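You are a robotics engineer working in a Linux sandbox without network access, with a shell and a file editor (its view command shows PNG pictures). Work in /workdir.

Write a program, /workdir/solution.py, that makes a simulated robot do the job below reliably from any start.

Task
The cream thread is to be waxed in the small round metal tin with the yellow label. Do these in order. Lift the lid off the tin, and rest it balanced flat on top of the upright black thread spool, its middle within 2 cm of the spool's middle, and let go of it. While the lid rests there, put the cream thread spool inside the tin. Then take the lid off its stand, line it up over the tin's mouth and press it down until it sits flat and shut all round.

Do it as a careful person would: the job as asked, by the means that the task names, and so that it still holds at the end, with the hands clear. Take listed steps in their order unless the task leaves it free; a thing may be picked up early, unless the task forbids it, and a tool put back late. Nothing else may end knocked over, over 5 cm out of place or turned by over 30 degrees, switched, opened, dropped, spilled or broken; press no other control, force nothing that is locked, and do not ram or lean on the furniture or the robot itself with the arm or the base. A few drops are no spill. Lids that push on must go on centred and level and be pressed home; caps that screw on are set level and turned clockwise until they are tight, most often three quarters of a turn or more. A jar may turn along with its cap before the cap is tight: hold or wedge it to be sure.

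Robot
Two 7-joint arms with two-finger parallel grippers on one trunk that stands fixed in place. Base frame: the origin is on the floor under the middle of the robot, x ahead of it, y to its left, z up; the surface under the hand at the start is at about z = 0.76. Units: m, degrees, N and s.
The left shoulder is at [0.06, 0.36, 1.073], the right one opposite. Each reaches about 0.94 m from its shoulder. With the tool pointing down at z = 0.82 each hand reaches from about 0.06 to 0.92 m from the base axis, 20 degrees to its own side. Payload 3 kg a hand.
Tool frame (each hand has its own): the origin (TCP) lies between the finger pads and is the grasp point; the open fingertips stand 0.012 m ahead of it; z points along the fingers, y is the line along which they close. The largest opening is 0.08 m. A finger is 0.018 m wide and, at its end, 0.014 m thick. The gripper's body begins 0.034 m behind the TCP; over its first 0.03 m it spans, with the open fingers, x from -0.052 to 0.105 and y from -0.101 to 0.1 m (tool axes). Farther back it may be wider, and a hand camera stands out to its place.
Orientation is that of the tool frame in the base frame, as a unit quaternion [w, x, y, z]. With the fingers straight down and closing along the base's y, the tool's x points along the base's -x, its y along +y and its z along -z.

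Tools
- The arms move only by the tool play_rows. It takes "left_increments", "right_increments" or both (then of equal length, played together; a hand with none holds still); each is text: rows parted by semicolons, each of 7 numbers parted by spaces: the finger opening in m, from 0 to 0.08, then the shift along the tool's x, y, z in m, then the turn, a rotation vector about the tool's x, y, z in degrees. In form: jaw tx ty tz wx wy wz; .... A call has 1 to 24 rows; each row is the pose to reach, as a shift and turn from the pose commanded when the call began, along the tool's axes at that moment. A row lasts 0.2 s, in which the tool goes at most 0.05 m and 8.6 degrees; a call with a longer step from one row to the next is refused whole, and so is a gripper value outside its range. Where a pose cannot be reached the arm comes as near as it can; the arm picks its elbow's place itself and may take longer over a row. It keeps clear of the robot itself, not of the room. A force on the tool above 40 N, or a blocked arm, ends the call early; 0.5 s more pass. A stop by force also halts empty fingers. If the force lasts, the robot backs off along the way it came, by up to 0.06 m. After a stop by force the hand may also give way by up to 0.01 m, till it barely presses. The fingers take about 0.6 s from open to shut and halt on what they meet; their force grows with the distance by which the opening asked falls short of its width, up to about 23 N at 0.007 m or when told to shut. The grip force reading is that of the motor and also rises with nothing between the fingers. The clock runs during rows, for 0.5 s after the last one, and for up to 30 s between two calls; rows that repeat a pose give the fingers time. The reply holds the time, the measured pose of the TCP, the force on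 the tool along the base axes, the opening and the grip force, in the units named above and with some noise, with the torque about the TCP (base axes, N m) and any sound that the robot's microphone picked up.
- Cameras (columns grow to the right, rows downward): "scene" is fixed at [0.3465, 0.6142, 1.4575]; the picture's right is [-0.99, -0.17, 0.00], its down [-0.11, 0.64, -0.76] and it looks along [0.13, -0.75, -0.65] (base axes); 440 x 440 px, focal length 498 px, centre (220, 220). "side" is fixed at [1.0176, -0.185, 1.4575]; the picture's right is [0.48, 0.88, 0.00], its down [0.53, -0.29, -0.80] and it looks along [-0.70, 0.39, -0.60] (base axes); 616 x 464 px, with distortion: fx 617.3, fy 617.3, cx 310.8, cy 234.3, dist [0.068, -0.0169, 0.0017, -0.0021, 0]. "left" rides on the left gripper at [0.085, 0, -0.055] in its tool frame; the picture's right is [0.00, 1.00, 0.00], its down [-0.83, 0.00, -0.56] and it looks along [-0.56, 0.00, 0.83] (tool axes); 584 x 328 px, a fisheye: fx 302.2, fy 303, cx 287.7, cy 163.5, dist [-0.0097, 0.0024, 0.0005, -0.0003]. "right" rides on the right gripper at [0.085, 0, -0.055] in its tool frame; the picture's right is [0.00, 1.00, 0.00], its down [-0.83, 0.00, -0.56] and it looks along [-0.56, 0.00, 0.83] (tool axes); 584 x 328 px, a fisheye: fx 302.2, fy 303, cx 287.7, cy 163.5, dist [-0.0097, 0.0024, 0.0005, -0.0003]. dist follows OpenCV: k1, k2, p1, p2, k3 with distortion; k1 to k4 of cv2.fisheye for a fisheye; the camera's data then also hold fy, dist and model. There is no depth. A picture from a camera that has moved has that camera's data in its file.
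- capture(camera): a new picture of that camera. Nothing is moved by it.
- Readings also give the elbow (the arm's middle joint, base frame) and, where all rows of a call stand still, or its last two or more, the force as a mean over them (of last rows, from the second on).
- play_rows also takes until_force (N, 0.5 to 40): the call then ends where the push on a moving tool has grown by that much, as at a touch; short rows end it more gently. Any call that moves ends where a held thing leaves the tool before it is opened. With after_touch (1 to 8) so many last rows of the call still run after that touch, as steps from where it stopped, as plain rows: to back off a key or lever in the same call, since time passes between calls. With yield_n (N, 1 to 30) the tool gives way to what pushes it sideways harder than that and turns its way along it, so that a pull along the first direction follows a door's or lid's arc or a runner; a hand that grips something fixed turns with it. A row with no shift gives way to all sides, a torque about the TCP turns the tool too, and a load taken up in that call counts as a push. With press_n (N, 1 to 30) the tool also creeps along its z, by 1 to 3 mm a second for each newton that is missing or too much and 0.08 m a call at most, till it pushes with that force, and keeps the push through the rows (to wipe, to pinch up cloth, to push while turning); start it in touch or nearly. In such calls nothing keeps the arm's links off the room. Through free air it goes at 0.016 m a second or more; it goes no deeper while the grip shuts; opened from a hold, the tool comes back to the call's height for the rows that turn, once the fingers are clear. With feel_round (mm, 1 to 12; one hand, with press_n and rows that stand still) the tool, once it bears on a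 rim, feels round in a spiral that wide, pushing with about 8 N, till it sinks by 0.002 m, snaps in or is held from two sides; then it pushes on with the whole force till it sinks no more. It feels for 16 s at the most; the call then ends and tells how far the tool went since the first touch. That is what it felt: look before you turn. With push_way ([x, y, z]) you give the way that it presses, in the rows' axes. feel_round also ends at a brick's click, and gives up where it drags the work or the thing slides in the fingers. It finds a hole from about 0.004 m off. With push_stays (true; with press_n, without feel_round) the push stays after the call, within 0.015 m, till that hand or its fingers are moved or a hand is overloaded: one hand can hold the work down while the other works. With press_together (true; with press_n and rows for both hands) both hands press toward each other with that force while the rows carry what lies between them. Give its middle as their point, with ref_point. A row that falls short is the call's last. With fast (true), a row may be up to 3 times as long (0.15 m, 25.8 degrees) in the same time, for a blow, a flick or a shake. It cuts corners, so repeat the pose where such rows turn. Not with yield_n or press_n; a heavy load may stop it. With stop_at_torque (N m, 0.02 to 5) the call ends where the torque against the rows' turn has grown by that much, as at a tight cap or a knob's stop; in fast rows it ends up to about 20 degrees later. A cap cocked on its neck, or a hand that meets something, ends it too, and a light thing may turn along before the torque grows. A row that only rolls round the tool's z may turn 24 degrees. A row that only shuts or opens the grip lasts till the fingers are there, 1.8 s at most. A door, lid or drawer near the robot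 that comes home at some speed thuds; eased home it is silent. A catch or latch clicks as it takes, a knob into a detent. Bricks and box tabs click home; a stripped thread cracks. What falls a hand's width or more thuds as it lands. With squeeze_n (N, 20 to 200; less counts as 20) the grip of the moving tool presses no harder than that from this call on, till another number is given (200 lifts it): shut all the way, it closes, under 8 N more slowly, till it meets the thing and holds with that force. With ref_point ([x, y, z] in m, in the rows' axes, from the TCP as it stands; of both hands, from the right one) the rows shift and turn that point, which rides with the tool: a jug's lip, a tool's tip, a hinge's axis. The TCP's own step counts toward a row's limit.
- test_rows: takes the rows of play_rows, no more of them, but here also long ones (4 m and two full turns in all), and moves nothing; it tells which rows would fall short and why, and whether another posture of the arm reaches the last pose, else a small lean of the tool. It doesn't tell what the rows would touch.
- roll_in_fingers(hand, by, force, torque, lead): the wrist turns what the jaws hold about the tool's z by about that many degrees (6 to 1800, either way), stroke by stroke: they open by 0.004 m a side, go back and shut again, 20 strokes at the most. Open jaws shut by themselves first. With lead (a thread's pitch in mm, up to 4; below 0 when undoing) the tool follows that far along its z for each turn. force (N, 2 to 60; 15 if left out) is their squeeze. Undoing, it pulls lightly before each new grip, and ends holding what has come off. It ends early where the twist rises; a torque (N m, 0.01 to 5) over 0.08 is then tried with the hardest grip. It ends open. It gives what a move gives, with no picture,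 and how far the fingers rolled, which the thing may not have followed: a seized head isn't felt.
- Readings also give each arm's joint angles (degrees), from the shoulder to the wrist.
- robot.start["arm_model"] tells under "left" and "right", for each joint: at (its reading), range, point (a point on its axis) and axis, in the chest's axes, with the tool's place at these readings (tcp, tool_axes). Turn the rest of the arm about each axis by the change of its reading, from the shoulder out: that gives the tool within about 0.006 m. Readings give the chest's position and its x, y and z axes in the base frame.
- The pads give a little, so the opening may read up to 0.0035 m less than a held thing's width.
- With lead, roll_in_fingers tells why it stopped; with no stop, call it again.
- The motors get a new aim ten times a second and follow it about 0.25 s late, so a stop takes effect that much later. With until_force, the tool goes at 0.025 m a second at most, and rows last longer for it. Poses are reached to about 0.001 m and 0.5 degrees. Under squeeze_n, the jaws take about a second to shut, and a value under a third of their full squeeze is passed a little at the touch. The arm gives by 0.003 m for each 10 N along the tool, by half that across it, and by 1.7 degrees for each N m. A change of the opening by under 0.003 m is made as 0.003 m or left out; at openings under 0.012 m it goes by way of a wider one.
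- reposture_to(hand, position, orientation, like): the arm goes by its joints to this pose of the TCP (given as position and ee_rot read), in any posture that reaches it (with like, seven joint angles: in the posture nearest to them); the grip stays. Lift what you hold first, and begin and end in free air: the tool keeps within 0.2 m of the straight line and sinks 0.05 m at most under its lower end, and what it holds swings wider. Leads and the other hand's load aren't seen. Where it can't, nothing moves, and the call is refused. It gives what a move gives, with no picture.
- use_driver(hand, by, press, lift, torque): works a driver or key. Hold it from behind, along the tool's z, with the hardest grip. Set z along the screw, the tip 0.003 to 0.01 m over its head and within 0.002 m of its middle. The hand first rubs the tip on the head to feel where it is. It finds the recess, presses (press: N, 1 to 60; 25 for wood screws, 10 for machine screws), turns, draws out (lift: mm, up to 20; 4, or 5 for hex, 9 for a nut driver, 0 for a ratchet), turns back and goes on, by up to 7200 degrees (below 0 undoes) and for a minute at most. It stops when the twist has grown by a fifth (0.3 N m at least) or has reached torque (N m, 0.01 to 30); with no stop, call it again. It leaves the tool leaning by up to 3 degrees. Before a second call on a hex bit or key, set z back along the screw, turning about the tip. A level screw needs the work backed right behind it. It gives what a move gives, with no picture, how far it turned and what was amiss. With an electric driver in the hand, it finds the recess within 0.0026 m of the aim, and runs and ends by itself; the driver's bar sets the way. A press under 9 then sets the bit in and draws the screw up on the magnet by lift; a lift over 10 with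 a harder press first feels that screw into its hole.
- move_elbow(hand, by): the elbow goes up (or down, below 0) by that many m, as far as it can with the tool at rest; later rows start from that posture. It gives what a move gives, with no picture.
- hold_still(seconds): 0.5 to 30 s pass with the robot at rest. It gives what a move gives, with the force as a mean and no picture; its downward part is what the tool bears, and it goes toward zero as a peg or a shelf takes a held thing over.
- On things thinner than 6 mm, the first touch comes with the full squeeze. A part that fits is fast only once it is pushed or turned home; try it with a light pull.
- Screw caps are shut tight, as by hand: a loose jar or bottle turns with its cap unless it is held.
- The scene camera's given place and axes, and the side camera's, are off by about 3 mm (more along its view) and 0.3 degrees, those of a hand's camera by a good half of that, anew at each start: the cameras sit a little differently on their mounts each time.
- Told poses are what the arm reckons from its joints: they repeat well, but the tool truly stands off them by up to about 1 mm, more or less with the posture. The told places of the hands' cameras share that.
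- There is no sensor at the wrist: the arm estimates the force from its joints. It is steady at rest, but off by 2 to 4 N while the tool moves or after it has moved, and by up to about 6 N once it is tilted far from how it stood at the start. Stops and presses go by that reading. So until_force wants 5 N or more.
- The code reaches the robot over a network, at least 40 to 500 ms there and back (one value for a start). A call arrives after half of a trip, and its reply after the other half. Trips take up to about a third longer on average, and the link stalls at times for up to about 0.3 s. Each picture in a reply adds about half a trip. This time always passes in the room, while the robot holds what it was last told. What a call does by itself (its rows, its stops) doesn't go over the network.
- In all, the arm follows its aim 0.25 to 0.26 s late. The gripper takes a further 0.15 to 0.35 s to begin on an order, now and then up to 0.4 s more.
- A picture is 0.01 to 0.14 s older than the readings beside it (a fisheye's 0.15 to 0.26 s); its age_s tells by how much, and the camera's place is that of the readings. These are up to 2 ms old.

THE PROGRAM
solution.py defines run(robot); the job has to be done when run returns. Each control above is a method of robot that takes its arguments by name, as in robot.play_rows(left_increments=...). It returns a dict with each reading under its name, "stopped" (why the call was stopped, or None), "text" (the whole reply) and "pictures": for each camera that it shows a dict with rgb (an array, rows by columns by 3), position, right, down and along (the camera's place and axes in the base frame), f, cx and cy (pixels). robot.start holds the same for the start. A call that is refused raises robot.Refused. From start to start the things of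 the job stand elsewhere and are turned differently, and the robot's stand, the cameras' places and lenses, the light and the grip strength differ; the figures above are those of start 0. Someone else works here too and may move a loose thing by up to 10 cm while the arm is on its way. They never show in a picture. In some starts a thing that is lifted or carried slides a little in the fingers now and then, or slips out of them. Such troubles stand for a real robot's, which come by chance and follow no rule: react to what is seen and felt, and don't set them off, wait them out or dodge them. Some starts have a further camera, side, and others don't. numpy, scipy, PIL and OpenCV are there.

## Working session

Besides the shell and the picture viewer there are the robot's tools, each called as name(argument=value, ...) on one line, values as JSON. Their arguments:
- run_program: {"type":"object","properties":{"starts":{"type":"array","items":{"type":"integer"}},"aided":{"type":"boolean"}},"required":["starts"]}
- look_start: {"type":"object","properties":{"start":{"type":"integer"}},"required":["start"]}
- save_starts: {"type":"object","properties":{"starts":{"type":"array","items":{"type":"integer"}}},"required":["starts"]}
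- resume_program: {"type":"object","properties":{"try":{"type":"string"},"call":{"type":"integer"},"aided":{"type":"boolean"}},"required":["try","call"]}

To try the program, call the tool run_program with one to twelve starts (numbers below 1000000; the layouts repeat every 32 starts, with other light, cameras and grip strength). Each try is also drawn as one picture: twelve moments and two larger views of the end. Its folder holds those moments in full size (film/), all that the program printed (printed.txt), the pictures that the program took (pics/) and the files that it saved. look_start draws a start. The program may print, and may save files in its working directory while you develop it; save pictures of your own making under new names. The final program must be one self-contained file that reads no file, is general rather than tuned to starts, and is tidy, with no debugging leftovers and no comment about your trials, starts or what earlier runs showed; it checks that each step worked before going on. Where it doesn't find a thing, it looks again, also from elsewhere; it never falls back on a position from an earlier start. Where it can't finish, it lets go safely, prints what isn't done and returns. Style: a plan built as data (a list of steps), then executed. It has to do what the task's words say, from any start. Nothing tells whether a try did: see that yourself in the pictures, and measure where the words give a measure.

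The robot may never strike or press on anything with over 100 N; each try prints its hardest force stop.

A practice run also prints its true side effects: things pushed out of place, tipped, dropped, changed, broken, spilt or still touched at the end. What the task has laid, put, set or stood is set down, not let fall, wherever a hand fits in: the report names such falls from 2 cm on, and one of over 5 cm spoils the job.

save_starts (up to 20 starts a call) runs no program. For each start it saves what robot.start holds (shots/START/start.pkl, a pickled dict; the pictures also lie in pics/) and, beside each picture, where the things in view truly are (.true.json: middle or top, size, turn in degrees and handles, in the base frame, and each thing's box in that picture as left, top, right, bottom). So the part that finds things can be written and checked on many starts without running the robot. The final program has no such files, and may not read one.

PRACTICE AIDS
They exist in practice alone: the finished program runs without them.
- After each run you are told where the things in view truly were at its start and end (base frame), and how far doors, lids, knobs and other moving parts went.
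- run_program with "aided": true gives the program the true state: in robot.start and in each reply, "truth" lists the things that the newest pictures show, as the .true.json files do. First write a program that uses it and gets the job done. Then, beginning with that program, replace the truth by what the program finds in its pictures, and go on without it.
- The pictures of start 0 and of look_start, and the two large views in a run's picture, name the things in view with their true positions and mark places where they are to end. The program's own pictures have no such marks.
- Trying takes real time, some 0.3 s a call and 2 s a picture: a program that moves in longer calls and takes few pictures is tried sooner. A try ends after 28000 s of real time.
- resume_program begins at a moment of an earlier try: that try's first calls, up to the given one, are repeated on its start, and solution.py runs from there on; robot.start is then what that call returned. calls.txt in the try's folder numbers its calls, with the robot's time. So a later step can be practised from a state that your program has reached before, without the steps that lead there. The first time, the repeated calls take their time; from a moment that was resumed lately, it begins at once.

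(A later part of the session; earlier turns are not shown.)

run_program(starts=[202,205,209,212,213,218,182,183,184,185,187,188])

```text
start 202: the program ran to its end; ended at 382 s after 276 calls; force stops 0; side effects: none; picture: runs/056_start202/film.png
truly, at the start (base frame, m): small wax polish tin middle [0.309, -0.057, 0.795], turned -169.0 degrees; lid middle [0.309, -0.057, 0.833], turned -169.0 degrees; thread spool middle [0.357, 0.161, 0.781], turned 100.0 degrees; thread spool middle [0.397, -0.01, 0.781], turned 45.0 degrees; vice jaw middle [0.57, -0.418, 0.815], slid to 0.0 (shut 0.0, open 0.012); tin scrap dish middle [0.53, -0.27, 0.772], turned -90.0 degrees; waste quill stub middle [0.536, -0.278, 0.766], turned -81.0 degrees; waste quill stub middle [0.512, -0.278, 0.766], turned -105.0 degrees; waste quill stub middle [0.548, -0.262, 0.766], turned -69.0 degrees; waste quill stub middle [0.524, -0.262, 0.766], turned -93.0 degrees; vice screw middle [0.57, -0.497, 0.812], turned to 0.0 degrees (shut 0.0, open 1440.0); wooden stirring stick middle [0.645, -0.315, 0.761], turned -98.0 degrees; sanding block middle [0.655, -0.21, 0.776], turned -80.0 degrees; sanding disc middle [0.782, -0.35, 0.835], turned to 0.0 degrees (shut 0.0, open 360.0); white soaking dish middle [0.545, -0.13, 0.78], turned -90.0 degrees; barred wing feather middle [0.619, 0.236, 0.764], turned -21.0 degrees
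truly, at the end (base frame, m): small wax polish tin middle [0.31, -0.057, 0.795], turned -169.0 degrees; lid middle [0.31, -0.057, 0.833], turned 101.0 degrees; thread spool middle [0.356, 0.16, 0.781], turned 100.0 degrees; thread spool middle [0.31, -0.055, 0.785], turned 45.0 degrees; vice screw middle [0.57, -0.497, 0.812], turned to 0.0 degrees (shut 0.0, open 1440.0); vice jaw middle [0.57, -0.418, 0.815], slid to 0.0 (shut 0.0, open 0.012); pencil middle [0.575, 0.625, 0.764], turned 3.0 degrees; dark grey feather middle [0.532, 0.34, 0.763], turned 65.0 degrees; plywood gluing jig middle [0.545, 0.735, 0.765], turned -90.0 degrees; thick quill rail middle [0.581, 0.385, 0.762], turned -112.0 degrees; thread spool middle [0.34, 0.25, 0.781], turned -90.0 degrees; small spotted feather middle [0.61, 0.375, 0.763], turned 6.0 degrees; waste quill stub middle [0.536, -0.278, 0.766], turned -81.0 degrees; tin scrap dish middle [0.53, -0.27, 0.772], turned -90.0 degrees; curved long quill middle [0.65, 0.391, 0.762], turned -4.0 degrees; straight long quill middle [0.63, 0.352, 0.763], turned 2.0 degrees
truly, parts that move: vice jaw slides from 0 (shut) to 12 (open) mm: 0 at the start, 0 to 0 on the way, 0 at the end; vice screw turns from 0 (shut) to 1440 (open) degrees: 0 at the start, 0 to 0 on the way, 0 at the end; sanding disc turns from 0 (shut) to 360 (open) degrees: 0 at the start, 0 to 0 on the way, 0 at the end
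done: find and gauge the tin
done: pull the lid loose
done: rest the lid on the black spool
put the cream spool in the tin: the cream has slipped out of the fingers
done: put the cream spool in the tin
done: lay the lid on the tin
done: press the lid shut
done: take the hands away

start 205: the program ran to its end; ended at 270 s after 192 calls; force stops 0; side effects: none; picture: runs/056_start205/film.png
truly, at the start (base frame, m): small wax polish tin middle [0.315, -0.095, 0.795], turned 45.0 degrees; lid middle [0.315, -0.095, 0.833], turned 45.0 degrees; thread spool middle [0.415, 0.201, 0.781], turned 87.0 degrees; thread spool middle [0.443, -0.116, 0.781], turned -165.0 degrees; vice jaw middle [0.62, -0.368, 0.815], slid to 0.0 (shut 0.0, open 0.012); vice screw middle [0.62, -0.447, 0.812], turned to 0.0 degrees (shut 0.0, open 1440.0); white goose feather middle [0.68, 0.104, 0.77], turned -1.0 degrees; barred tail feather middle [0.684, 0.063, 0.77], turned 0.0 degrees; long feather tray middle [0.68, 0.065, 0.77], turned -90.0 degrees; black-tipped feather middle [0.688, 0.024, 0.769], turned 1.0 degrees; waste quill stub middle [0.562, -0.228, 0.766], turned -105.0 degrees; waste quill stub middle [0.586, -0.228, 0.766], turned -81.0 degrees; tin scrap dish middle [0.58, -0.22, 0.772], turned -90.0 degrees; waste quill stub middle [0.574, -0.212, 0.766], turned -93.0 degrees; waste quill stub middle [0.598, -0.212, 0.766], turned -69.0 degrees; wooden stirring stick middle [0.695, -0.265, 0.761], turned -98.0 degrees
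truly, at the end (base frame, m): small wax polish tin middle [0.315, -0.093, 0.795], turned 45.0 degrees; lid middle [0.315, -0.093, 0.833], turned 48.0 degrees; thread spool middle [0.415, 0.201, 0.781], turned 87.0 degrees; thread spool middle [0.314, -0.093, 0.785], turned -165.0 degrees; vice screw middle [0.62, -0.447, 0.812], turned to 0.0 degrees (shut 0.0, open 1440.0); thread spool middle [0.39, 0.3, 0.781], turned -90.0 degrees; vice jaw middle [0.62, -0.368, 0.815], slid to 0.0 (shut 0.0, open 0.012); dark grey feather middle [0.582, 0.39, 0.763], turned 65.0 degrees; thick quill rail middle [0.631, 0.435, 0.762], turned -112.0 degrees; pencil middle [0.625, 0.675, 0.764], turned 3.0 degrees; small spotted feather middle [0.66, 0.425, 0.763], turned 6.0 degrees
truly, parts that move: vice jaw slides from 0 (shut) to 12 (open) mm: 0 at the start, 0 to 0 on the way, 0 at the end; vice screw turns from 0 (shut) to 1440 (open) degrees: 0 at the start, 0 to 0 on the way, 0 at the end
done: find and gauge the tin
done: pull the lid loose
done: rest the lid on the black spool
done: put the cream spool in the tin
done: lay the lid on the tin
done: press the lid shut
done: take the hands away

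start 209: the program ran to its end; ended at 263 s after 197 calls; force stops 0; side effects: none; picture: runs/056_start209/film.png
truly, at the start (base frame, m): small wax polish tin middle [0.359, -0.148, 0.795], turned 110.0 degrees; lid middle [0.359, -0.148, 0.833], turned 110.0 degrees; thread spool middle [0.361, 0.202, 0.781], turned 154.0 degrees; thread spool middle [0.455, -0.147, 0.781], turned -92.0 degrees; vice jaw middle [0.57, -0.368, 0.815], slid to 0.0 (shut 0.0, open 0.012); vice screw middle [0.57, -0.447, 0.812], turned to 0.0 degrees (shut 0.0, open 1440.0); waste quill stub middle [0.536, -0.228, 0.766], turned -81.0 degrees; waste quill stub middle [0.512, -0.228, 0.766], turned -105.0 degrees; tin scrap dish middle [0.53, -0.22, 0.772], turned -90.0 degrees; wooden stirring stick middle [0.645, -0.265, 0.761], turned -98.0 degrees; waste quill stub middle [0.524, -0.212, 0.766], turned -93.0 degrees; waste quill stub middle [0.548, -0.212, 0.766], turned -69.0 degrees; sanding disc middle [0.782, -0.3, 0.835], turned to 0.0 degrees (shut 0.0, open 360.0); white goose feather middle [0.63, 0.104, 0.77], turned -1.0 degrees; barred tail feather middle [0.634, 0.063, 0.77], turned 0.0 degrees; long feather tray middle [0.63, 0.065, 0.77], turned -90.0 degrees
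truly, at the end (base frame, m): small wax polish tin middle [0.359, -0.15, 0.795], turned 110.0 degrees; lid middle [0.359, -0.15, 0.833], turned 103.0 degrees; thread spool middle [0.361, 0.202, 0.781], turned 154.0 degrees; thread spool middle [0.359, -0.15, 0.785], turned -91.0 degrees; vice screw middle [0.57, -0.447, 0.812], turned to 0.0 degrees (shut 0.0, open 1440.0); vice jaw middle [0.57, -0.368, 0.815], slid to 0.0 (shut 0.0, open 0.012); dark grey feather middle [0.532, 0.39, 0.763], turned 65.0 degrees; thread spool middle [0.34, 0.3, 0.781], turned -90.0 degrees; thick quill rail middle [0.581, 0.435, 0.762], turned -112.0 degrees; small spotted feather middle [0.61, 0.425, 0.763], turned 6.0 degrees; pointed clear quill tube middle [0.64, 0.468, 0.762], turned -92.0 degrees; straight long quill middle [0.63, 0.402, 0.763], turned 2.0 degrees; curved long quill middle [0.65, 0.441, 0.762], turned -4.0 degrees
truly, parts that move: vice jaw slides from 0 (shut) to 12 (open) mm: 0 at the start, 0 to 0 on the way, 0 at the end; vice screw turns from 0 (shut) to 1440 (open) degrees: 0 at the start, 0 to 0 on the way, 0 at the end; sanding disc turns from 0 (shut) to 360 (open) degrees: 0 at the start, 0 to 0 on the way, 0 at the end
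done: find and gauge the tin
done: pull the lid loose
done: rest the lid on the black spool
done: put the cream spool in the tin
done: lay the lid on the tin
done: press the lid shut
done: take the hands away

start 212: the program ran to its end; ended at 325 s after 199 calls; force stops 0; side effects: none; picture: runs/056_start212/film.png
truly, at the start (base frame, m): small wax polish tin middle [0.242, -0.089, 0.795], turned -11.0 degrees; lid middle [0.242, -0.089, 0.833], turned -11.0 degrees; thread spool middle [0.375, 0.207, 0.781], turned -154.0 degrees; thread spool middle [0.455, -0.144, 0.781], turned -2.0 degrees; vice jaw middle [0.57, -0.368, 0.815], slid to 0.0 (shut 0.0, open 0.012); white goose feather middle [0.63, 0.104, 0.77], turned -1.0 degrees; vice screw middle [0.57, -0.447, 0.812], turned to 0.0 degrees (shut 0.0, open 1440.0); waste quill stub middle [0.512, -0.228, 0.766], turned -105.0 degrees; barred tail feather middle [0.634, 0.063, 0.77], turned 0.0 degrees; tin scrap dish middle [0.53, -0.22, 0.772], turned -90.0 degrees; long feather tray middle [0.63, 0.065, 0.77], turned -90.0 degrees; waste quill stub middle [0.536, -0.228, 0.766], turned -81.0 degrees; barred wing feather middle [0.619, 0.286, 0.764], turned -21.0 degrees; waste quill stub middle [0.524, -0.212, 0.766], turned -93.0 degrees; waste quill stub middle [0.548, -0.212, 0.766], turned -69.0 degrees; speckled pheasant feather middle [0.641, 0.297, 0.763], turned -11.0 degrees
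truly, at the end (base frame, m): small wax polish tin middle [0.243, -0.09, 0.795], turned -11.0 degrees; lid middle [0.243, -0.09, 0.833], turned -11.0 degrees; thread spool middle [0.375, 0.207, 0.781], turned -154.0 degrees; thread spool middle [0.242, -0.09, 0.785], turned -2.0 degrees; vice screw middle [0.57, -0.447, 0.812], turned to 0.0 degrees (shut 0.0, open 1440.0); vice jaw middle [0.57, -0.368, 0.815], slid to 0.0 (shut 0.0, open 0.012); dark grey feather middle [0.532, 0.39, 0.763], turned 65.0 degrees; thread spool middle [0.34, 0.3, 0.781], turned -90.0 degrees; thick quill rail middle [0.581, 0.435, 0.762], turned -112.0 degrees; pencil middle [0.575, 0.675, 0.764], turned 3.0 degrees; small spotted feather middle [0.61, 0.425, 0.763], turned 6.0 degrees; straight long quill middle [0.63, 0.402, 0.763], turned 2.0 degrees; curved long quill middle [0.65, 0.441, 0.762], turned -4.0 degrees; plywood gluing jig middle [0.545, 0.785, 0.765], turned -90.0 degrees
truly, parts that move: vice jaw slides from 0 (shut) to 12 (open) mm: 0 at the start, 0 to 0 on the way, 0 at the end; vice screw turns from 0 (shut) to 1440 (open) degrees: 0 at the start, 0 to 0 on the way, 0 at the end
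done: find and gauge the tin
done: pull the lid loose
done: rest the lid on the black spool
done: put the cream spool in the tin
done: lay the lid on the tin
done: press the lid shut
done: take the hands away

start 213: the program ran to its end; ended at 261 s after 188 calls; force stops 0; side effects: none; picture: runs/056_start213/film.png
truly, at the start (base frame, m): small wax polish tin middle [0.264, -0.135, 0.795], turned 18.0 degrees; lid middle [0.264, -0.135, 0.833], turned 18.0 degrees; thread spool middle [0.357, 0.12, 0.781], turned -30.0 degrees; thread spool middle [0.422, -0.257, 0.781], turned -45.0 degrees; vice screw middle [0.57, -0.447, 0.812], turned to 0.0 degrees (shut 0.0, open 1440.0); vice jaw middle [0.57, -0.368, 0.815], slid to 0.0 (shut 0.0, open 0.012); black-tipped feather middle [0.638, 0.024, 0.769], turned 1.0 degrees; barred tail feather middle [0.634, 0.063, 0.77], turned 0.0 degrees; art brush middle [0.67, -0.03, 0.765], turned -2.0 degrees; long feather tray middle [0.63, 0.065, 0.77], turned -90.0 degrees; white goose feather middle [0.63, 0.104, 0.77], turned -1.0 degrees; white soaking dish middle [0.545, -0.08, 0.78], turned -90.0 degrees; brown stain pot middle [0.77, -0.07, 0.781], turned -90.0 degrees; sanding block middle [0.655, -0.16, 0.776], turned -80.0 degrees; waste quill stub middle [0.512, -0.228, 0.766], turned -105.0 degrees; waste quill stub middle [0.536, -0.228, 0.766], turned -81.0 degrees
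truly, at the end (base frame, m): small wax polish tin middle [0.265, -0.135, 0.795], turned 18.0 degrees; lid middle [0.265, -0.135, 0.833], turned 14.0 degrees; thread spool middle [0.357, 0.12, 0.781], turned -30.0 degrees; thread spool middle [0.264, -0.135, 0.785], turned -45.0 degrees; vice screw middle [0.57, -0.447, 0.812], turned to 0.0 degrees (shut 0.0, open 1440.0); vice jaw middle [0.57, -0.368, 0.815], slid to 0.0 (shut 0.0, open 0.012); dark grey feather middle [0.532, 0.39, 0.763], turned 65.0 degrees; thread spool middle [0.34, 0.3, 0.781], turned -90.0 degrees; thick quill rail middle [0.581, 0.435, 0.762], turned -112.0 degrees; pencil middle [0.575, 0.675, 0.764], turned 3.0 degrees; small spotted feather middle [0.61, 0.425, 0.763], turned 6.0 degrees; pointed clear quill tube middle [0.64, 0.468, 0.762], turned -92.0 degrees; straight long quill middle [0.63, 0.402, 0.763], turned 2.0 degrees; curved long quill middle [0.65, 0.441, 0.762], turned -4.0 degrees; plywood gluing jig middle [0.545, 0.785, 0.765], turned -90.0 degrees
truly, parts that move: vice screw turns from 0 (shut) to 1440 (open) degrees: 0 at the start, 0 to 0 on the way, 0 at the end; vice jaw slides from 0 (shut) to 12 (open) mm: 0 at the start, 0 to 0 on the way, 0 at the end; sanding disc turns from 0 (shut) to 360 (open) degrees: 0 at the start, 0 to 0 on the way, 0 at the end
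done: find and gauge the tin
done: pull the lid loose
done: rest the lid on the black spool
done: put the cream spool in the tin
done: lay the lid on the tin
done: press the lid shut
done: take the hands away

start 218: the program ran to its end; ended at 273 s after 192 calls; force stops 0; side effects: none; picture: runs/056_start218/film.png
truly, at the start (base frame, m): small wax polish tin middle [0.275, -0.171, 0.795], turned 172.0 degrees; lid middle [0.275, -0.171, 0.833], turned 172.0 degrees; thread spool middle [0.429, 0.199, 0.781], turned 128.0 degrees; thread spool middle [0.395, -0.104, 0.781], turned -91.0 degrees; vice jaw middle [0.57, -0.368, 0.815], slid to 0.0 (shut 0.0, open 0.012); vice screw middle [0.57, -0.447, 0.812], turned to 0.0 degrees (shut 0.0, open 1440.0); tin scrap dish middle [0.53, -0.22, 0.772], turned -90.0 degrees; waste quill stub middle [0.536, -0.228, 0.766], turned -81.0 degrees; waste quill stub middle [0.548, -0.212, 0.766], turned -69.0 degrees; wooden stirring stick middle [0.645, -0.265, 0.761], turned -98.0 degrees; barred tail feather middle [0.634, 0.063, 0.77], turned 0.0 degrees; white soaking dish middle [0.545, -0.08, 0.78], turned -90.0 degrees; black-tipped feather middle [0.638, 0.024, 0.769], turned 1.0 degrees; long feather tray middle [0.63, 0.065, 0.77], turned -90.0 degrees; white goose feather middle [0.63, 0.104, 0.77], turned -1.0 degrees; sanding block middle [0.655, -0.16, 0.776], turned -80.0 degrees
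truly, at the end (base frame, m): small wax polish tin middle [0.276, -0.171, 0.795], turned 172.0 degrees; lid middle [0.276, -0.171, 0.833], turned 142.0 degrees; thread spool middle [0.43, 0.199, 0.781], turned 128.0 degrees; thread spool middle [0.275, -0.17, 0.785], turned -95.0 degrees; vice screw middle [0.57, -0.447, 0.812], turned to 0.0 degrees (shut 0.0, open 1440.0); vice jaw middle [0.57, -0.368, 0.815], slid to 0.0 (shut 0.0, open 0.012); dark grey feather middle [0.532, 0.39, 0.763], turned 65.0 degrees; thread spool middle [0.34, 0.3, 0.781], turned -90.0 degrees; thick quill rail middle [0.581, 0.435, 0.762], turned -112.0 degrees; pencil middle [0.575, 0.675, 0.764], turned 3.0 degrees; small spotted feather middle [0.61, 0.425, 0.763], turned 6.0 degrees; straight long quill middle [0.63, 0.402, 0.763], turned 2.0 degrees; curved long quill middle [0.65, 0.441, 0.762], turned -4.0 degrees
truly, parts that move: vice jaw slides from 0 (shut) to 12 (open) mm: 0 at the start, 0 to 0 on the way, 0 at the end; vice screw turns from 0 (shut) to 1440 (open) degrees: 0 at the start, 0 to 0 on the way, 0 at the end
done: find and gauge the tin
done: pull the lid loose
done: rest the lid on the black spool
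done: put the cream spool in the tin
done: lay the lid on the tin
done: press the lid shut
done: take the hands away

start 182: the program ran to its end; ended at 272 s after 211 calls; force stops 0; side effects: none; picture: runs/056_start182/film.png
truly, at the start (base frame, m): small wax polish tin middle [0.363, -0.041, 0.795], turned -94.0 degrees; lid middle [0.363, -0.041, 0.833], turned -94.0 degrees; thread spool middle [0.408, 0.148, 0.781], turned -109.0 degrees; thread spool middle [0.409, -0.192, 0.781], turned -95.0 degrees; vice jaw middle [0.57, -0.418, 0.815], slid to 0.0 (shut 0.0, open 0.012); barred wing feather middle [0.619, 0.236, 0.764], turned -21.0 degrees; speckled pheasant feather middle [0.641, 0.247, 0.763], turned -11.0 degrees; waste quill stub middle [0.512, -0.278, 0.766], turned -105.0 degrees; tan downy feather middle [0.645, 0.262, 0.764], turned -12.0 degrees; tiny grey feather middle [0.687, 0.226, 0.76], turned 52.0 degrees; tin scrap dish middle [0.53, -0.27, 0.772], turned -90.0 degrees; waste quill stub middle [0.524, -0.262, 0.766], turned -93.0 degrees; small pointed feather middle [0.708, 0.229, 0.761], turned -127.0 degrees; white goose feather middle [0.63, 0.054, 0.77], turned -1.0 degrees; grey goose feather middle [0.677, 0.261, 0.762], turned 39.0 degrees; waste quill stub middle [0.536, -0.278, 0.766], turned -81.0 degrees
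truly, at the end (base frame, m): small wax polish tin middle [0.363, -0.042, 0.795], turned -94.0 degrees; lid middle [0.363, -0.042, 0.833], turned -84.0 degrees; thread spool middle [0.408, 0.148, 0.781], turned -109.0 degrees; thread spool middle [0.363, -0.036, 0.785], turned -96.0 degrees; vice screw middle [0.57, -0.497, 0.812], turned to 0.0 degrees (shut 0.0, open 1440.0); vice jaw middle [0.57, -0.418, 0.815], slid to 0.0 (shut 0.0, open 0.012); pencil middle [0.575, 0.625, 0.764], turned 3.0 degrees; dark grey feather middle [0.532, 0.34, 0.763], turned 65.0 degrees; plywood gluing jig middle [0.545, 0.735, 0.765], turned -90.0 degrees; thick quill rail middle [0.581, 0.385, 0.762], turned -112.0 degrees; thread spool middle [0.34, 0.25, 0.781], turned -90.0 degrees; pointed clear quill tube middle [0.64, 0.418, 0.762], turned -92.0 degrees; small spotted feather middle [0.61, 0.375, 0.763], turned 6.0 degrees; waste quill stub middle [0.536, -0.278, 0.766], turned -81.0 degrees; tin scrap dish middle [0.53, -0.27, 0.772], turned -90.0 degrees; curved long quill middle [0.65, 0.391, 0.762], turned -4.0 degrees
truly, parts that move: vice jaw slides from 0 (shut) to 12 (open) mm: 0 at the start, 0 to 0 on the way, 0 at the end; vice screw turns from 0 (shut) to 1440 (open) degrees: 0 at the start, 0 to 0 on the way, 0 at the end
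done: find and gauge the tin
done: pull the lid loose
done: rest the lid on the black spool
done: put the cream spool in the tin
done: lay the lid on the tin
done: press the lid shut
done: take the hands away

start 183: the program ran to its end; ended at 310 s after 194 calls; force stops 0; side effects: none; picture: runs/056_start183/film.png
truly, at the start (base frame, m): small wax polish tin middle [0.373, 0.014, 0.795], turned 84.0 degrees; lid middle [0.373, 0.014, 0.833], turned 84.0 degrees; thread spool middle [0.424, 0.308, 0.781], turned -141.0 degrees; thread spool middle [0.451, -0.005, 0.781], turned 41.0 degrees; thread spool middle [0.34, 0.35, 0.781], turned -90.0 degrees; vice jaw middle [0.57, -0.318, 0.815], slid to 0.0 (shut 0.0, open 0.012); dark grey feather middle [0.533, 0.44, 0.763], turned 65.0 degrees; barred wing feather middle [0.619, 0.336, 0.764], turned -21.0 degrees; sanding block middle [0.655, -0.11, 0.776], turned -80.0 degrees; tin scrap dish middle [0.53, -0.17, 0.772], turned -90.0 degrees; waste quill stub middle [0.548, -0.162, 0.766], turned -69.0 degrees; waste quill stub middle [0.536, -0.178, 0.766], turned -81.0 degrees; sanding disc middle [0.782, -0.25, 0.835], turned to 0.0 degrees (shut 0.0, open 360.0); tan downy feather middle [0.646, 0.362, 0.764], turned -12.0 degrees; speckled pheasant feather middle [0.641, 0.347, 0.763], turned -11.0 degrees; white soaking dish middle [0.545, -0.03, 0.78], turned -90.0 degrees
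truly, at the end (base frame, m): small wax polish tin middle [0.373, 0.011, 0.795], turned 86.0 degrees; lid middle [0.373, 0.011, 0.833], turned 83.0 degrees; thread spool middle [0.423, 0.307, 0.781], turned -141.0 degrees; thread spool middle [0.373, 0.012, 0.785], turned 42.0 degrees; thread spool middle [0.34, 0.35, 0.781], turned -90.0 degrees; vice screw middle [0.57, -0.397, 0.812], turned to 0.0 degrees (shut 0.0, open 1440.0); dark grey feather middle [0.533, 0.44, 0.763], turned 65.0 degrees; thick quill rail middle [0.581, 0.485, 0.762], turned -112.0 degrees; vice jaw middle [0.57, -0.318, 0.815], slid to 0.0 (shut 0.0, open 0.012); small spotted feather middle [0.61, 0.475, 0.763], turned 6.0 degrees; straight long quill middle [0.63, 0.452, 0.763], turned 2.0 degrees; pointed clear quill tube middle [0.64, 0.518, 0.762], turned -92.0 degrees; curved long quill middle [0.65, 0.491, 0.762], turned -4.0 degrees; thin clear quill tube middle [0.642, 0.449, 0.761], turned -54.0 degrees; short quill rail middle [0.657, 0.43, 0.762], turned -92.0 degrees; tan downy feather middle [0.646, 0.362, 0.764], turned -12.0 degrees
truly, parts that move: vice jaw slides from 0 (shut) to 12 (open) mm: 0 at the start, 0 to 0 on the way, 0 at the end; sanding disc turns from 0 (shut) to 360 (open) degrees: 0 at the start, 0 to 0 on the way, 0 at the end; vice screw turns from 0 (shut) to 1440 (open) degrees: 0 at the start, 0 to 0 on the way, 0 at the end; lamp shade turns from 0 (shut) to 50 (open) degrees: -0 at the start, -0 to -0 on the way, -0 at the end
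done: find and gauge the tin
done: pull the lid loose
done: rest the lid on the black spool
done: put the cream spool in the tin
done: lay the lid on the tin
done: press the lid shut
done: take the hands away

start 184: the program ran to its end; ended at 279 s after 202 calls; force stops 0; side effects: none; picture: runs/056_start184/film.png
truly, at the start (base frame, m): small wax polish tin middle [0.373, -0.181, 0.795], turned 61.0 degrees; lid middle [0.373, -0.181, 0.833], turned 61.0 degrees; thread spool middle [0.453, 0.126, 0.781], turned -26.0 degrees; thread spool middle [0.456, -0.147, 0.781], turned -1.0 degrees; vice jaw middle [0.57, -0.368, 0.815], slid to 0.0 (shut 0.0, open 0.012); vice screw middle [0.57, -0.447, 0.812], turned to 0.0 degrees (shut 0.0, open 1440.0); white soaking dish middle [0.545, -0.08, 0.78], turned -90.0 degrees; waste quill stub middle [0.512, -0.228, 0.766], turned -105.0 degrees; waste quill stub middle [0.536, -0.228, 0.766], turned -81.0 degrees; tin scrap dish middle [0.53, -0.22, 0.772], turned -90.0 degrees; long feather tray middle [0.63, 0.065, 0.77], turned -90.0 degrees; barred tail feather middle [0.634, 0.063, 0.77], turned 0.0 degrees; waste quill stub middle [0.524, -0.212, 0.766], turned -93.0 degrees; thread spool middle [0.34, 0.3, 0.781], turned -90.0 degrees; white goose feather middle [0.63, 0.104, 0.77], turned -1.0 degrees; waste quill stub middle [0.548, -0.212, 0.766], turned -69.0 degrees
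truly, at the end (base frame, m): small wax polish tin middle [0.373, -0.182, 0.795], turned 56.0 degrees; lid middle [0.373, -0.182, 0.833], turned 57.0 degrees; thread spool middle [0.453, 0.126, 0.781], turned -26.0 degrees; thread spool middle [0.373, -0.183, 0.785], turned -1.0 degrees; vice screw middle [0.57, -0.447, 0.812], turned to 0.0 degrees (shut 0.0, open 1440.0); vice jaw middle [0.57, -0.368, 0.815], slid to 0.0 (shut 0.0, open 0.012); dark grey feather middle [0.532, 0.39, 0.763], turned 65.0 degrees; thread spool middle [0.34, 0.3, 0.781], turned -90.0 degrees; thick quill rail middle [0.581, 0.435, 0.762], turned -112.0 degrees; small spotted feather middle [0.61, 0.425, 0.763], turned 6.0 degrees; pointed clear quill tube middle [0.64, 0.468, 0.762], turned -92.0 degrees; straight long quill middle [0.63, 0.402, 0.763], turned 2.0 degrees; curved long quill middle [0.65, 0.441, 0.762], turned -4.0 degrees
truly, parts that move: vice jaw slides from 0 (shut) to 12 (open) mm: 0 at the start, 0 to 0 on the way, 0 at the end; vice screw turns from 0 (shut) to 1440 (open) degrees: 0 at the start, 0 to 0 on the way, 0 at the end; sanding disc turns from 0 (shut) to 360 (open) degrees: 0 at the start, 0 to 0 on the way, 0 at the end
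done: find and gauge the tin
done: pull the lid loose
done: rest the lid on the black spool
done: put the cream spool in the tin
done: lay the lid on the tin
done: press the lid shut
done: take the hands away

start 185: the program ran to its end; ended at 357 s after 265 calls; force stops 0; side effects: none; picture: runs/056_start185/film.png
truly, at the start (base frame, m): small wax polish tin middle [0.365, -0.24, 0.795], turned 102.0 degrees; lid middle [0.365, -0.24, 0.833], turned 102.0 degrees; thread spool middle [0.451, 0.155, 0.781], turned 23.0 degrees; thread spool middle [0.38, -0.135, 0.781], turned 138.0 degrees; vice jaw middle [0.57, -0.418, 0.815], slid to 0.0 (shut 0.0, open 0.012); vice screw middle [0.57, -0.497, 0.812], turned to 0.0 degrees (shut 0.0, open 1440.0); white goose feather middle [0.63, 0.054, 0.77], turned -1.0 degrees; barred tail feather middle [0.634, 0.013, 0.77], turned 0.0 degrees; long feather tray middle [0.63, 0.015, 0.77], turned -90.0 degrees; black-tipped feather middle [0.638, -0.026, 0.769], turned 1.0 degrees; white soaking dish middle [0.545, -0.13, 0.78], turned -90.0 degrees; art brush middle [0.67, -0.08, 0.765], turned -2.0 degrees; waste quill stub middle [0.512, -0.278, 0.766], turned -105.0 degrees; tin scrap dish middle [0.53, -0.27, 0.772], turned -90.0 degrees; waste quill stub middle [0.536, -0.278, 0.766], turned -81.0 degrees; waste quill stub middle [0.524, -0.262, 0.766], turned -93.0 degrees
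truly, at the end (base frame, m): small wax polish tin middle [0.366, -0.238, 0.795], turned 103.0 degrees; lid middle [0.366, -0.238, 0.833], turned 104.0 degrees; thread spool middle [0.45, 0.155, 0.781], turned 23.0 degrees; thread spool middle [0.364, -0.237, 0.785], turned 97.0 degrees; vice screw middle [0.57, -0.497, 0.812], turned to 0.0 degrees (shut 0.0, open 1440.0); vice jaw middle [0.57, -0.418, 0.815], slid to 0.0 (shut 0.0, open 0.012); pencil middle [0.575, 0.625, 0.764], turned 3.0 degrees; dark grey feather middle [0.532, 0.34, 0.763], turned 65.0 degrees; plywood gluing jig middle [0.545, 0.735, 0.765], turned -90.0 degrees; thick quill rail middle [0.581, 0.385, 0.762], turned -112.0 degrees; thread spool middle [0.34, 0.25, 0.781], turned -90.0 degrees; pointed clear quill tube middle [0.64, 0.418, 0.762], turned -92.0 degrees; waste quill stub middle [0.512, -0.278, 0.766], turned -105.0 degrees; small spotted feather middle [0.61, 0.375, 0.763], turned 6.0 degrees; waste quill stub middle [0.536, -0.278, 0.766], turned -81.0 degrees; tin scrap dish middle [0.53, -0.27, 0.772], turned -90.0 degrees
truly, parts that move: vice jaw slides from 0 (shut) to 12 (open) mm: 0 at the start, 0 to 0 on the way, 0 at the end; vice screw turns from 0 (shut) to 1440 (open) degrees: 0 at the start, 0 to 0 on the way, 0 at the end
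done: find and gauge the tin
pull the lid loose: reposture_to was refused: it found no way there; nothing moved
pull the lid loose: the right hand was stopped: stopped in row 2 (right hand): the arm was blocked (forearm on something outside); the commanded pose is now the measured one
done: pull the lid loose
done: rest the lid on the black spool
done: put the cream spool in the tin
done: lay the lid on the tin
done: press the lid shut
done: take the hands away

start 187: the program ran to its end; ended at 323 s after 198 calls; force stops 0; side effects: none; picture: runs/056_start187/film.png
truly, at the start (base frame, m): small wax polish tin middle [0.245, -0.121, 0.795], turned -67.0 degrees; lid middle [0.245, -0.121, 0.833], turned -67.0 degrees; thread spool middle [0.439, 0.176, 0.781], turned 74.0 degrees; thread spool middle [0.368, -0.122, 0.781], turned -84.0 degrees; barred tail feather middle [0.634, 0.063, 0.77], turned 0.0 degrees; black-tipped feather middle [0.638, 0.024, 0.769], turned 1.0 degrees; white goose feather middle [0.63, 0.104, 0.77], turned -1.0 degrees; long feather tray middle [0.63, 0.065, 0.77], turned -90.0 degrees; art brush middle [0.67, -0.03, 0.765], turned -2.0 degrees; vice jaw middle [0.57, -0.368, 0.815], slid to 0.0 (shut 0.0, open 0.012); white soaking dish middle [0.545, -0.08, 0.78], turned -90.0 degrees; vice screw middle [0.57, -0.447, 0.812], turned to 0.0 degrees (shut 0.0, open 1440.0); brown stain pot middle [0.77, -0.07, 0.781], turned -90.0 degrees; sanding block middle [0.655, -0.16, 0.776], turned -80.0 degrees; waste quill stub middle [0.512, -0.228, 0.766], turned -105.0 degrees; tin scrap dish middle [0.53, -0.22, 0.772], turned -90.0 degrees
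truly, at the end (base frame, m): small wax polish tin middle [0.246, -0.12, 0.795], turned -68.0 degrees; lid middle [0.246, -0.12, 0.833], turned -80.0 degrees; thread spool middle [0.439, 0.176, 0.781], turned 74.0 degrees; thread spool middle [0.245, -0.119, 0.785], turned -84.0 degrees; vice screw middle [0.57, -0.447, 0.812], turned to 0.0 degrees (shut 0.0, open 1440.0); vice jaw middle [0.57, -0.368, 0.815], slid to 0.0 (shut 0.0, open 0.012); dark grey feather middle [0.533, 0.39, 0.763], turned 65.0 degrees; thread spool middle [0.34, 0.3, 0.781], turned -90.0 degrees; thick quill rail middle [0.581, 0.435, 0.762], turned -112.0 degrees; pencil middle [0.575, 0.675, 0.764], turned 3.0 degrees; small spotted feather middle [0.61, 0.425, 0.763], turned 6.0 degrees; straight long quill middle [0.63, 0.402, 0.763], turned 2.0 degrees; curved long quill middle [0.65, 0.441, 0.762], turned -4.0 degrees; plywood gluing jig middle [0.545, 0.785, 0.765], turned -90.0 degrees
truly, parts that move: vice jaw slides from 0 (shut) to 12 (open) mm: 0 at the start, 0 to 0 on the way, 0 at the end; vice screw turns from 0 (shut) to 1440 (open) degrees: 0 at the start, 0 to 0 on the way, 0 at the end
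done: find and gauge the tin
done: pull the lid loose
done: rest the lid on the black spool
done: put the cream spool in the tin
done: lay the lid on the tin
done: press the lid shut
done: take the hands away

start 188: the program ran to its end; ended at 335 s after 213 calls; force stops 0; side effects: none; picture: runs/056_start188/film.png
truly, at the start (base frame, m): small wax polish tin middle [0.41, 0.0, 0.795], turned -35.0 degrees; lid middle [0.41, 0.0, 0.833], turned -35.0 degrees; thread spool middle [0.412, 0.222, 0.781], turned -152.0 degrees; thread spool middle [0.485, -0.108, 0.781], turned 166.0 degrees; vice jaw middle [0.62, -0.368, 0.815], slid to 0.0 (shut 0.0, open 0.012); tin scrap dish middle [0.58, -0.22, 0.772], turned -90.0 degrees; waste quill stub middle [0.562, -0.228, 0.766], turned -105.0 degrees; waste quill stub middle [0.586, -0.228, 0.766], turned -81.0 degrees; waste quill stub middle [0.574, -0.212, 0.766], turned -93.0 degrees; waste quill stub middle [0.598, -0.212, 0.766], turned -69.0 degrees; vice screw middle [0.62, -0.447, 0.812], turned to 0.0 degrees (shut 0.0, open 1440.0); wooden stirring stick middle [0.695, -0.265, 0.761], turned -98.0 degrees; sanding block middle [0.705, -0.16, 0.776], turned -80.0 degrees; white soaking dish middle [0.595, -0.08, 0.78], turned -90.0 degrees; barred wing feather middle [0.669, 0.286, 0.764], turned -21.0 degrees; thread spool middle [0.39, 0.3, 0.781], turned -90.0 degrees
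truly, at the end (base frame, m): small wax polish tin middle [0.411, 0.0, 0.795], turned -35.0 degrees; lid middle [0.411, 0.0, 0.833], turned -24.0 degrees; thread spool middle [0.412, 0.223, 0.781], turned -152.0 degrees; thread spool middle [0.41, 0.0, 0.785], turned 174.0 degrees; vice screw middle [0.62, -0.447, 0.812], turned to 0.0 degrees (shut 0.0, open 1440.0); thread spool middle [0.39, 0.3, 0.781], turned -90.0 degrees; vice jaw middle [0.62, -0.368, 0.815], slid to 0.0 (shut 0.0, open 0.012); dark grey feather middle [0.583, 0.39, 0.763], turned 65.0 degrees; thick quill rail middle [0.631, 0.435, 0.762], turned -112.0 degrees; pencil middle [0.625, 0.675, 0.764], turned 3.0 degrees; small spotted feather middle [0.66, 0.425, 0.763], turned 6.0 degrees; pointed clear quill tube middle [0.69, 0.468, 0.762], turned -92.0 degrees
truly, parts that move: vice jaw slides from 0 (shut) to 12 (open) mm: 0 at the start, 0 to 0 on the way, 0 at the end; vice screw turns from 0 (shut) to 1440 (open) degrees: 0 at the start, 0 to 0 on the way, 0 at the end
done: find and gauge the tin
done: pull the lid loose
done: rest the lid on the black spool
done: put the cream spool in the tin
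done: lay the lid on the tin
done: press the lid shut
done: take the hands away
```

```bash
cd /workdir; sed -n 26p /tmp/pb.txt; awk '{printf "%s:%s:%s ", $1,$2,substr($4,1,2)}' runs/056_start185/calls.txt | cut -d' ' -f48-135; cat /tmp/hp.py; ls runs/056_start185/film; grep -n "hold" runs/043_start25/printed.txt
```

```text
25 [ 0.365 -0.24 ] l[(0,0)] hold l -15 109 143 l[(0,0),(0,0)] l[(40,0),(0,0)] l[(0,0),(0,0)]
48:57.0:ho 49:57.1:ca 50:59.9:pl 51:63.2:re 52:64.6:pl 53:65.7:ho 54:65.8:ca 55:67.3:pl 56:68.4:ho 57:68.5:ca 58:71.5:pl 59:72.6:ho 60:72.6:ca 61:75.3:pl 62:77.1:pl 63:81.0:re 64:82.4:pl 65:83.3:pl 66:84.3:pl 67:85.1:pl 68:86.8:pl 69:87.9:pl 70:88.7:pl 71:90.5:pl 72:91.3:pl 73:92.0:pl 74:93.8:pl 75:95.8:pl 76:96.6:pl 77:98.3:pl 78:99.1:pl 79:100.5:pl 80:101.5:pl 81:105.4:re 82:107.2:pl 83:108.3:pl 84:109.7:pl 85:115.6:re 86:117.0:pl 87:118.1:ho 88:118.2:ca 89:119.5:pl 90:120.5:ho 91:120.6:ca 92:123.5:pl 93:126.9:re 94:131.6:re 95:132.4:pl 96:133.5:ho 97:133.6:ca 98:135.1:pl 99:136.2:ho 100:136.2:ca 101:139.2:pl 102:140.3:ho 103:140.3:ca 104:142.4:pl 105:143.6:pl 106:147.1:pl 107:151.6:re 108:155.1:re 109:155.9:pl 110:156.9:ho 111:157.0:ca 112:158.3:pl 113:159.4:ho 114:159.5:ca 115:162.2:pl 116:165.6:re 117:167.0:pl 118:168.0:ho 119:168.1:ca 120:169.6:pl 121:170.6:ho 122:170.7:ca 123:171.8:pl 124:173.0:pl 125:174.1:ho 126:174.1:ca 127:177.1:pl 128:178.2:ho 129:178.2:ca 130:180.9:pl 131:182.7:pl 132:186.6:re 133:187.9:pl 134:188.9:pl 135:189.9:pl
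import sys
exec(open('dev/plantest.py').read().split("if __name__")[0])
import multiprocessing as mp
np.set_printoptions(suppress=True,precision=3,linewidth=160)
def one(s):
    job=layout(s); out=f'layout {s} {job.places["tin"][:2]}'
    options=[]
    for (holder, puller), azimuth in itertools.product((job.hands, job.hands[::-1]), range(-135, 136, 15)):
        room, (hold, pull) = job.hold_room(azimuth), job.hold_poses(azimuth); back = 0.045 * heading(azimuth)
        hold_q = holder.folded_arm.posture(*hold, at(hold[0] - back, TRAVEL_Z)) if room > 0.003 else None
        pull_q = puller.folded_arm.posture(*pull, at(pull[0] + back, TRAVEL_Z)) if hold_q is not None else None
        if pull_q is None: continue
        holding, pulling = holder.arm.balls(hold_q), puller.arm.balls(pull_q)
        sp=(between(holding, pulling), between(holding, puller.arm.balls(puller.parking[2])) - 0.05,*(clearance(c, [POLE], r) for c, r in (holding, pulling)))
        space=min(sp)
        cost = (holder.arm.strain(hold_q) + puller.arm.strain(pull_q)+ 30 * max(0.0, 0.2 - heading(azimuth)[0])+ 300 * max(0.0, 0.08 - space) + 1500 * max(0.0, 0.012 - room))
        if space>0.02: options.append((cost,holder.name[0],azimuth,np.degrees(hold_q).round(),np.degrees(pull_q).round(),np.array(sp)))
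    for o in sorted(options,key=lambda o:o[0])[:4]: out+='\n  %.0f '%o[0]+' '.join(map(str,o[1:]))
    return out
with mp.Pool(2) as p:
    for r in p.imap(one,(20,27,21,26,2,10,13,17,24)): print(r)
00_0s.png
01_20s.png
02_43s.png
03_63s.png
04_87s.png
05_105s.png
06_139s.png
07_166s.png
08_211s.png
09_250s.png
10_309s.png
11_357s.png
```

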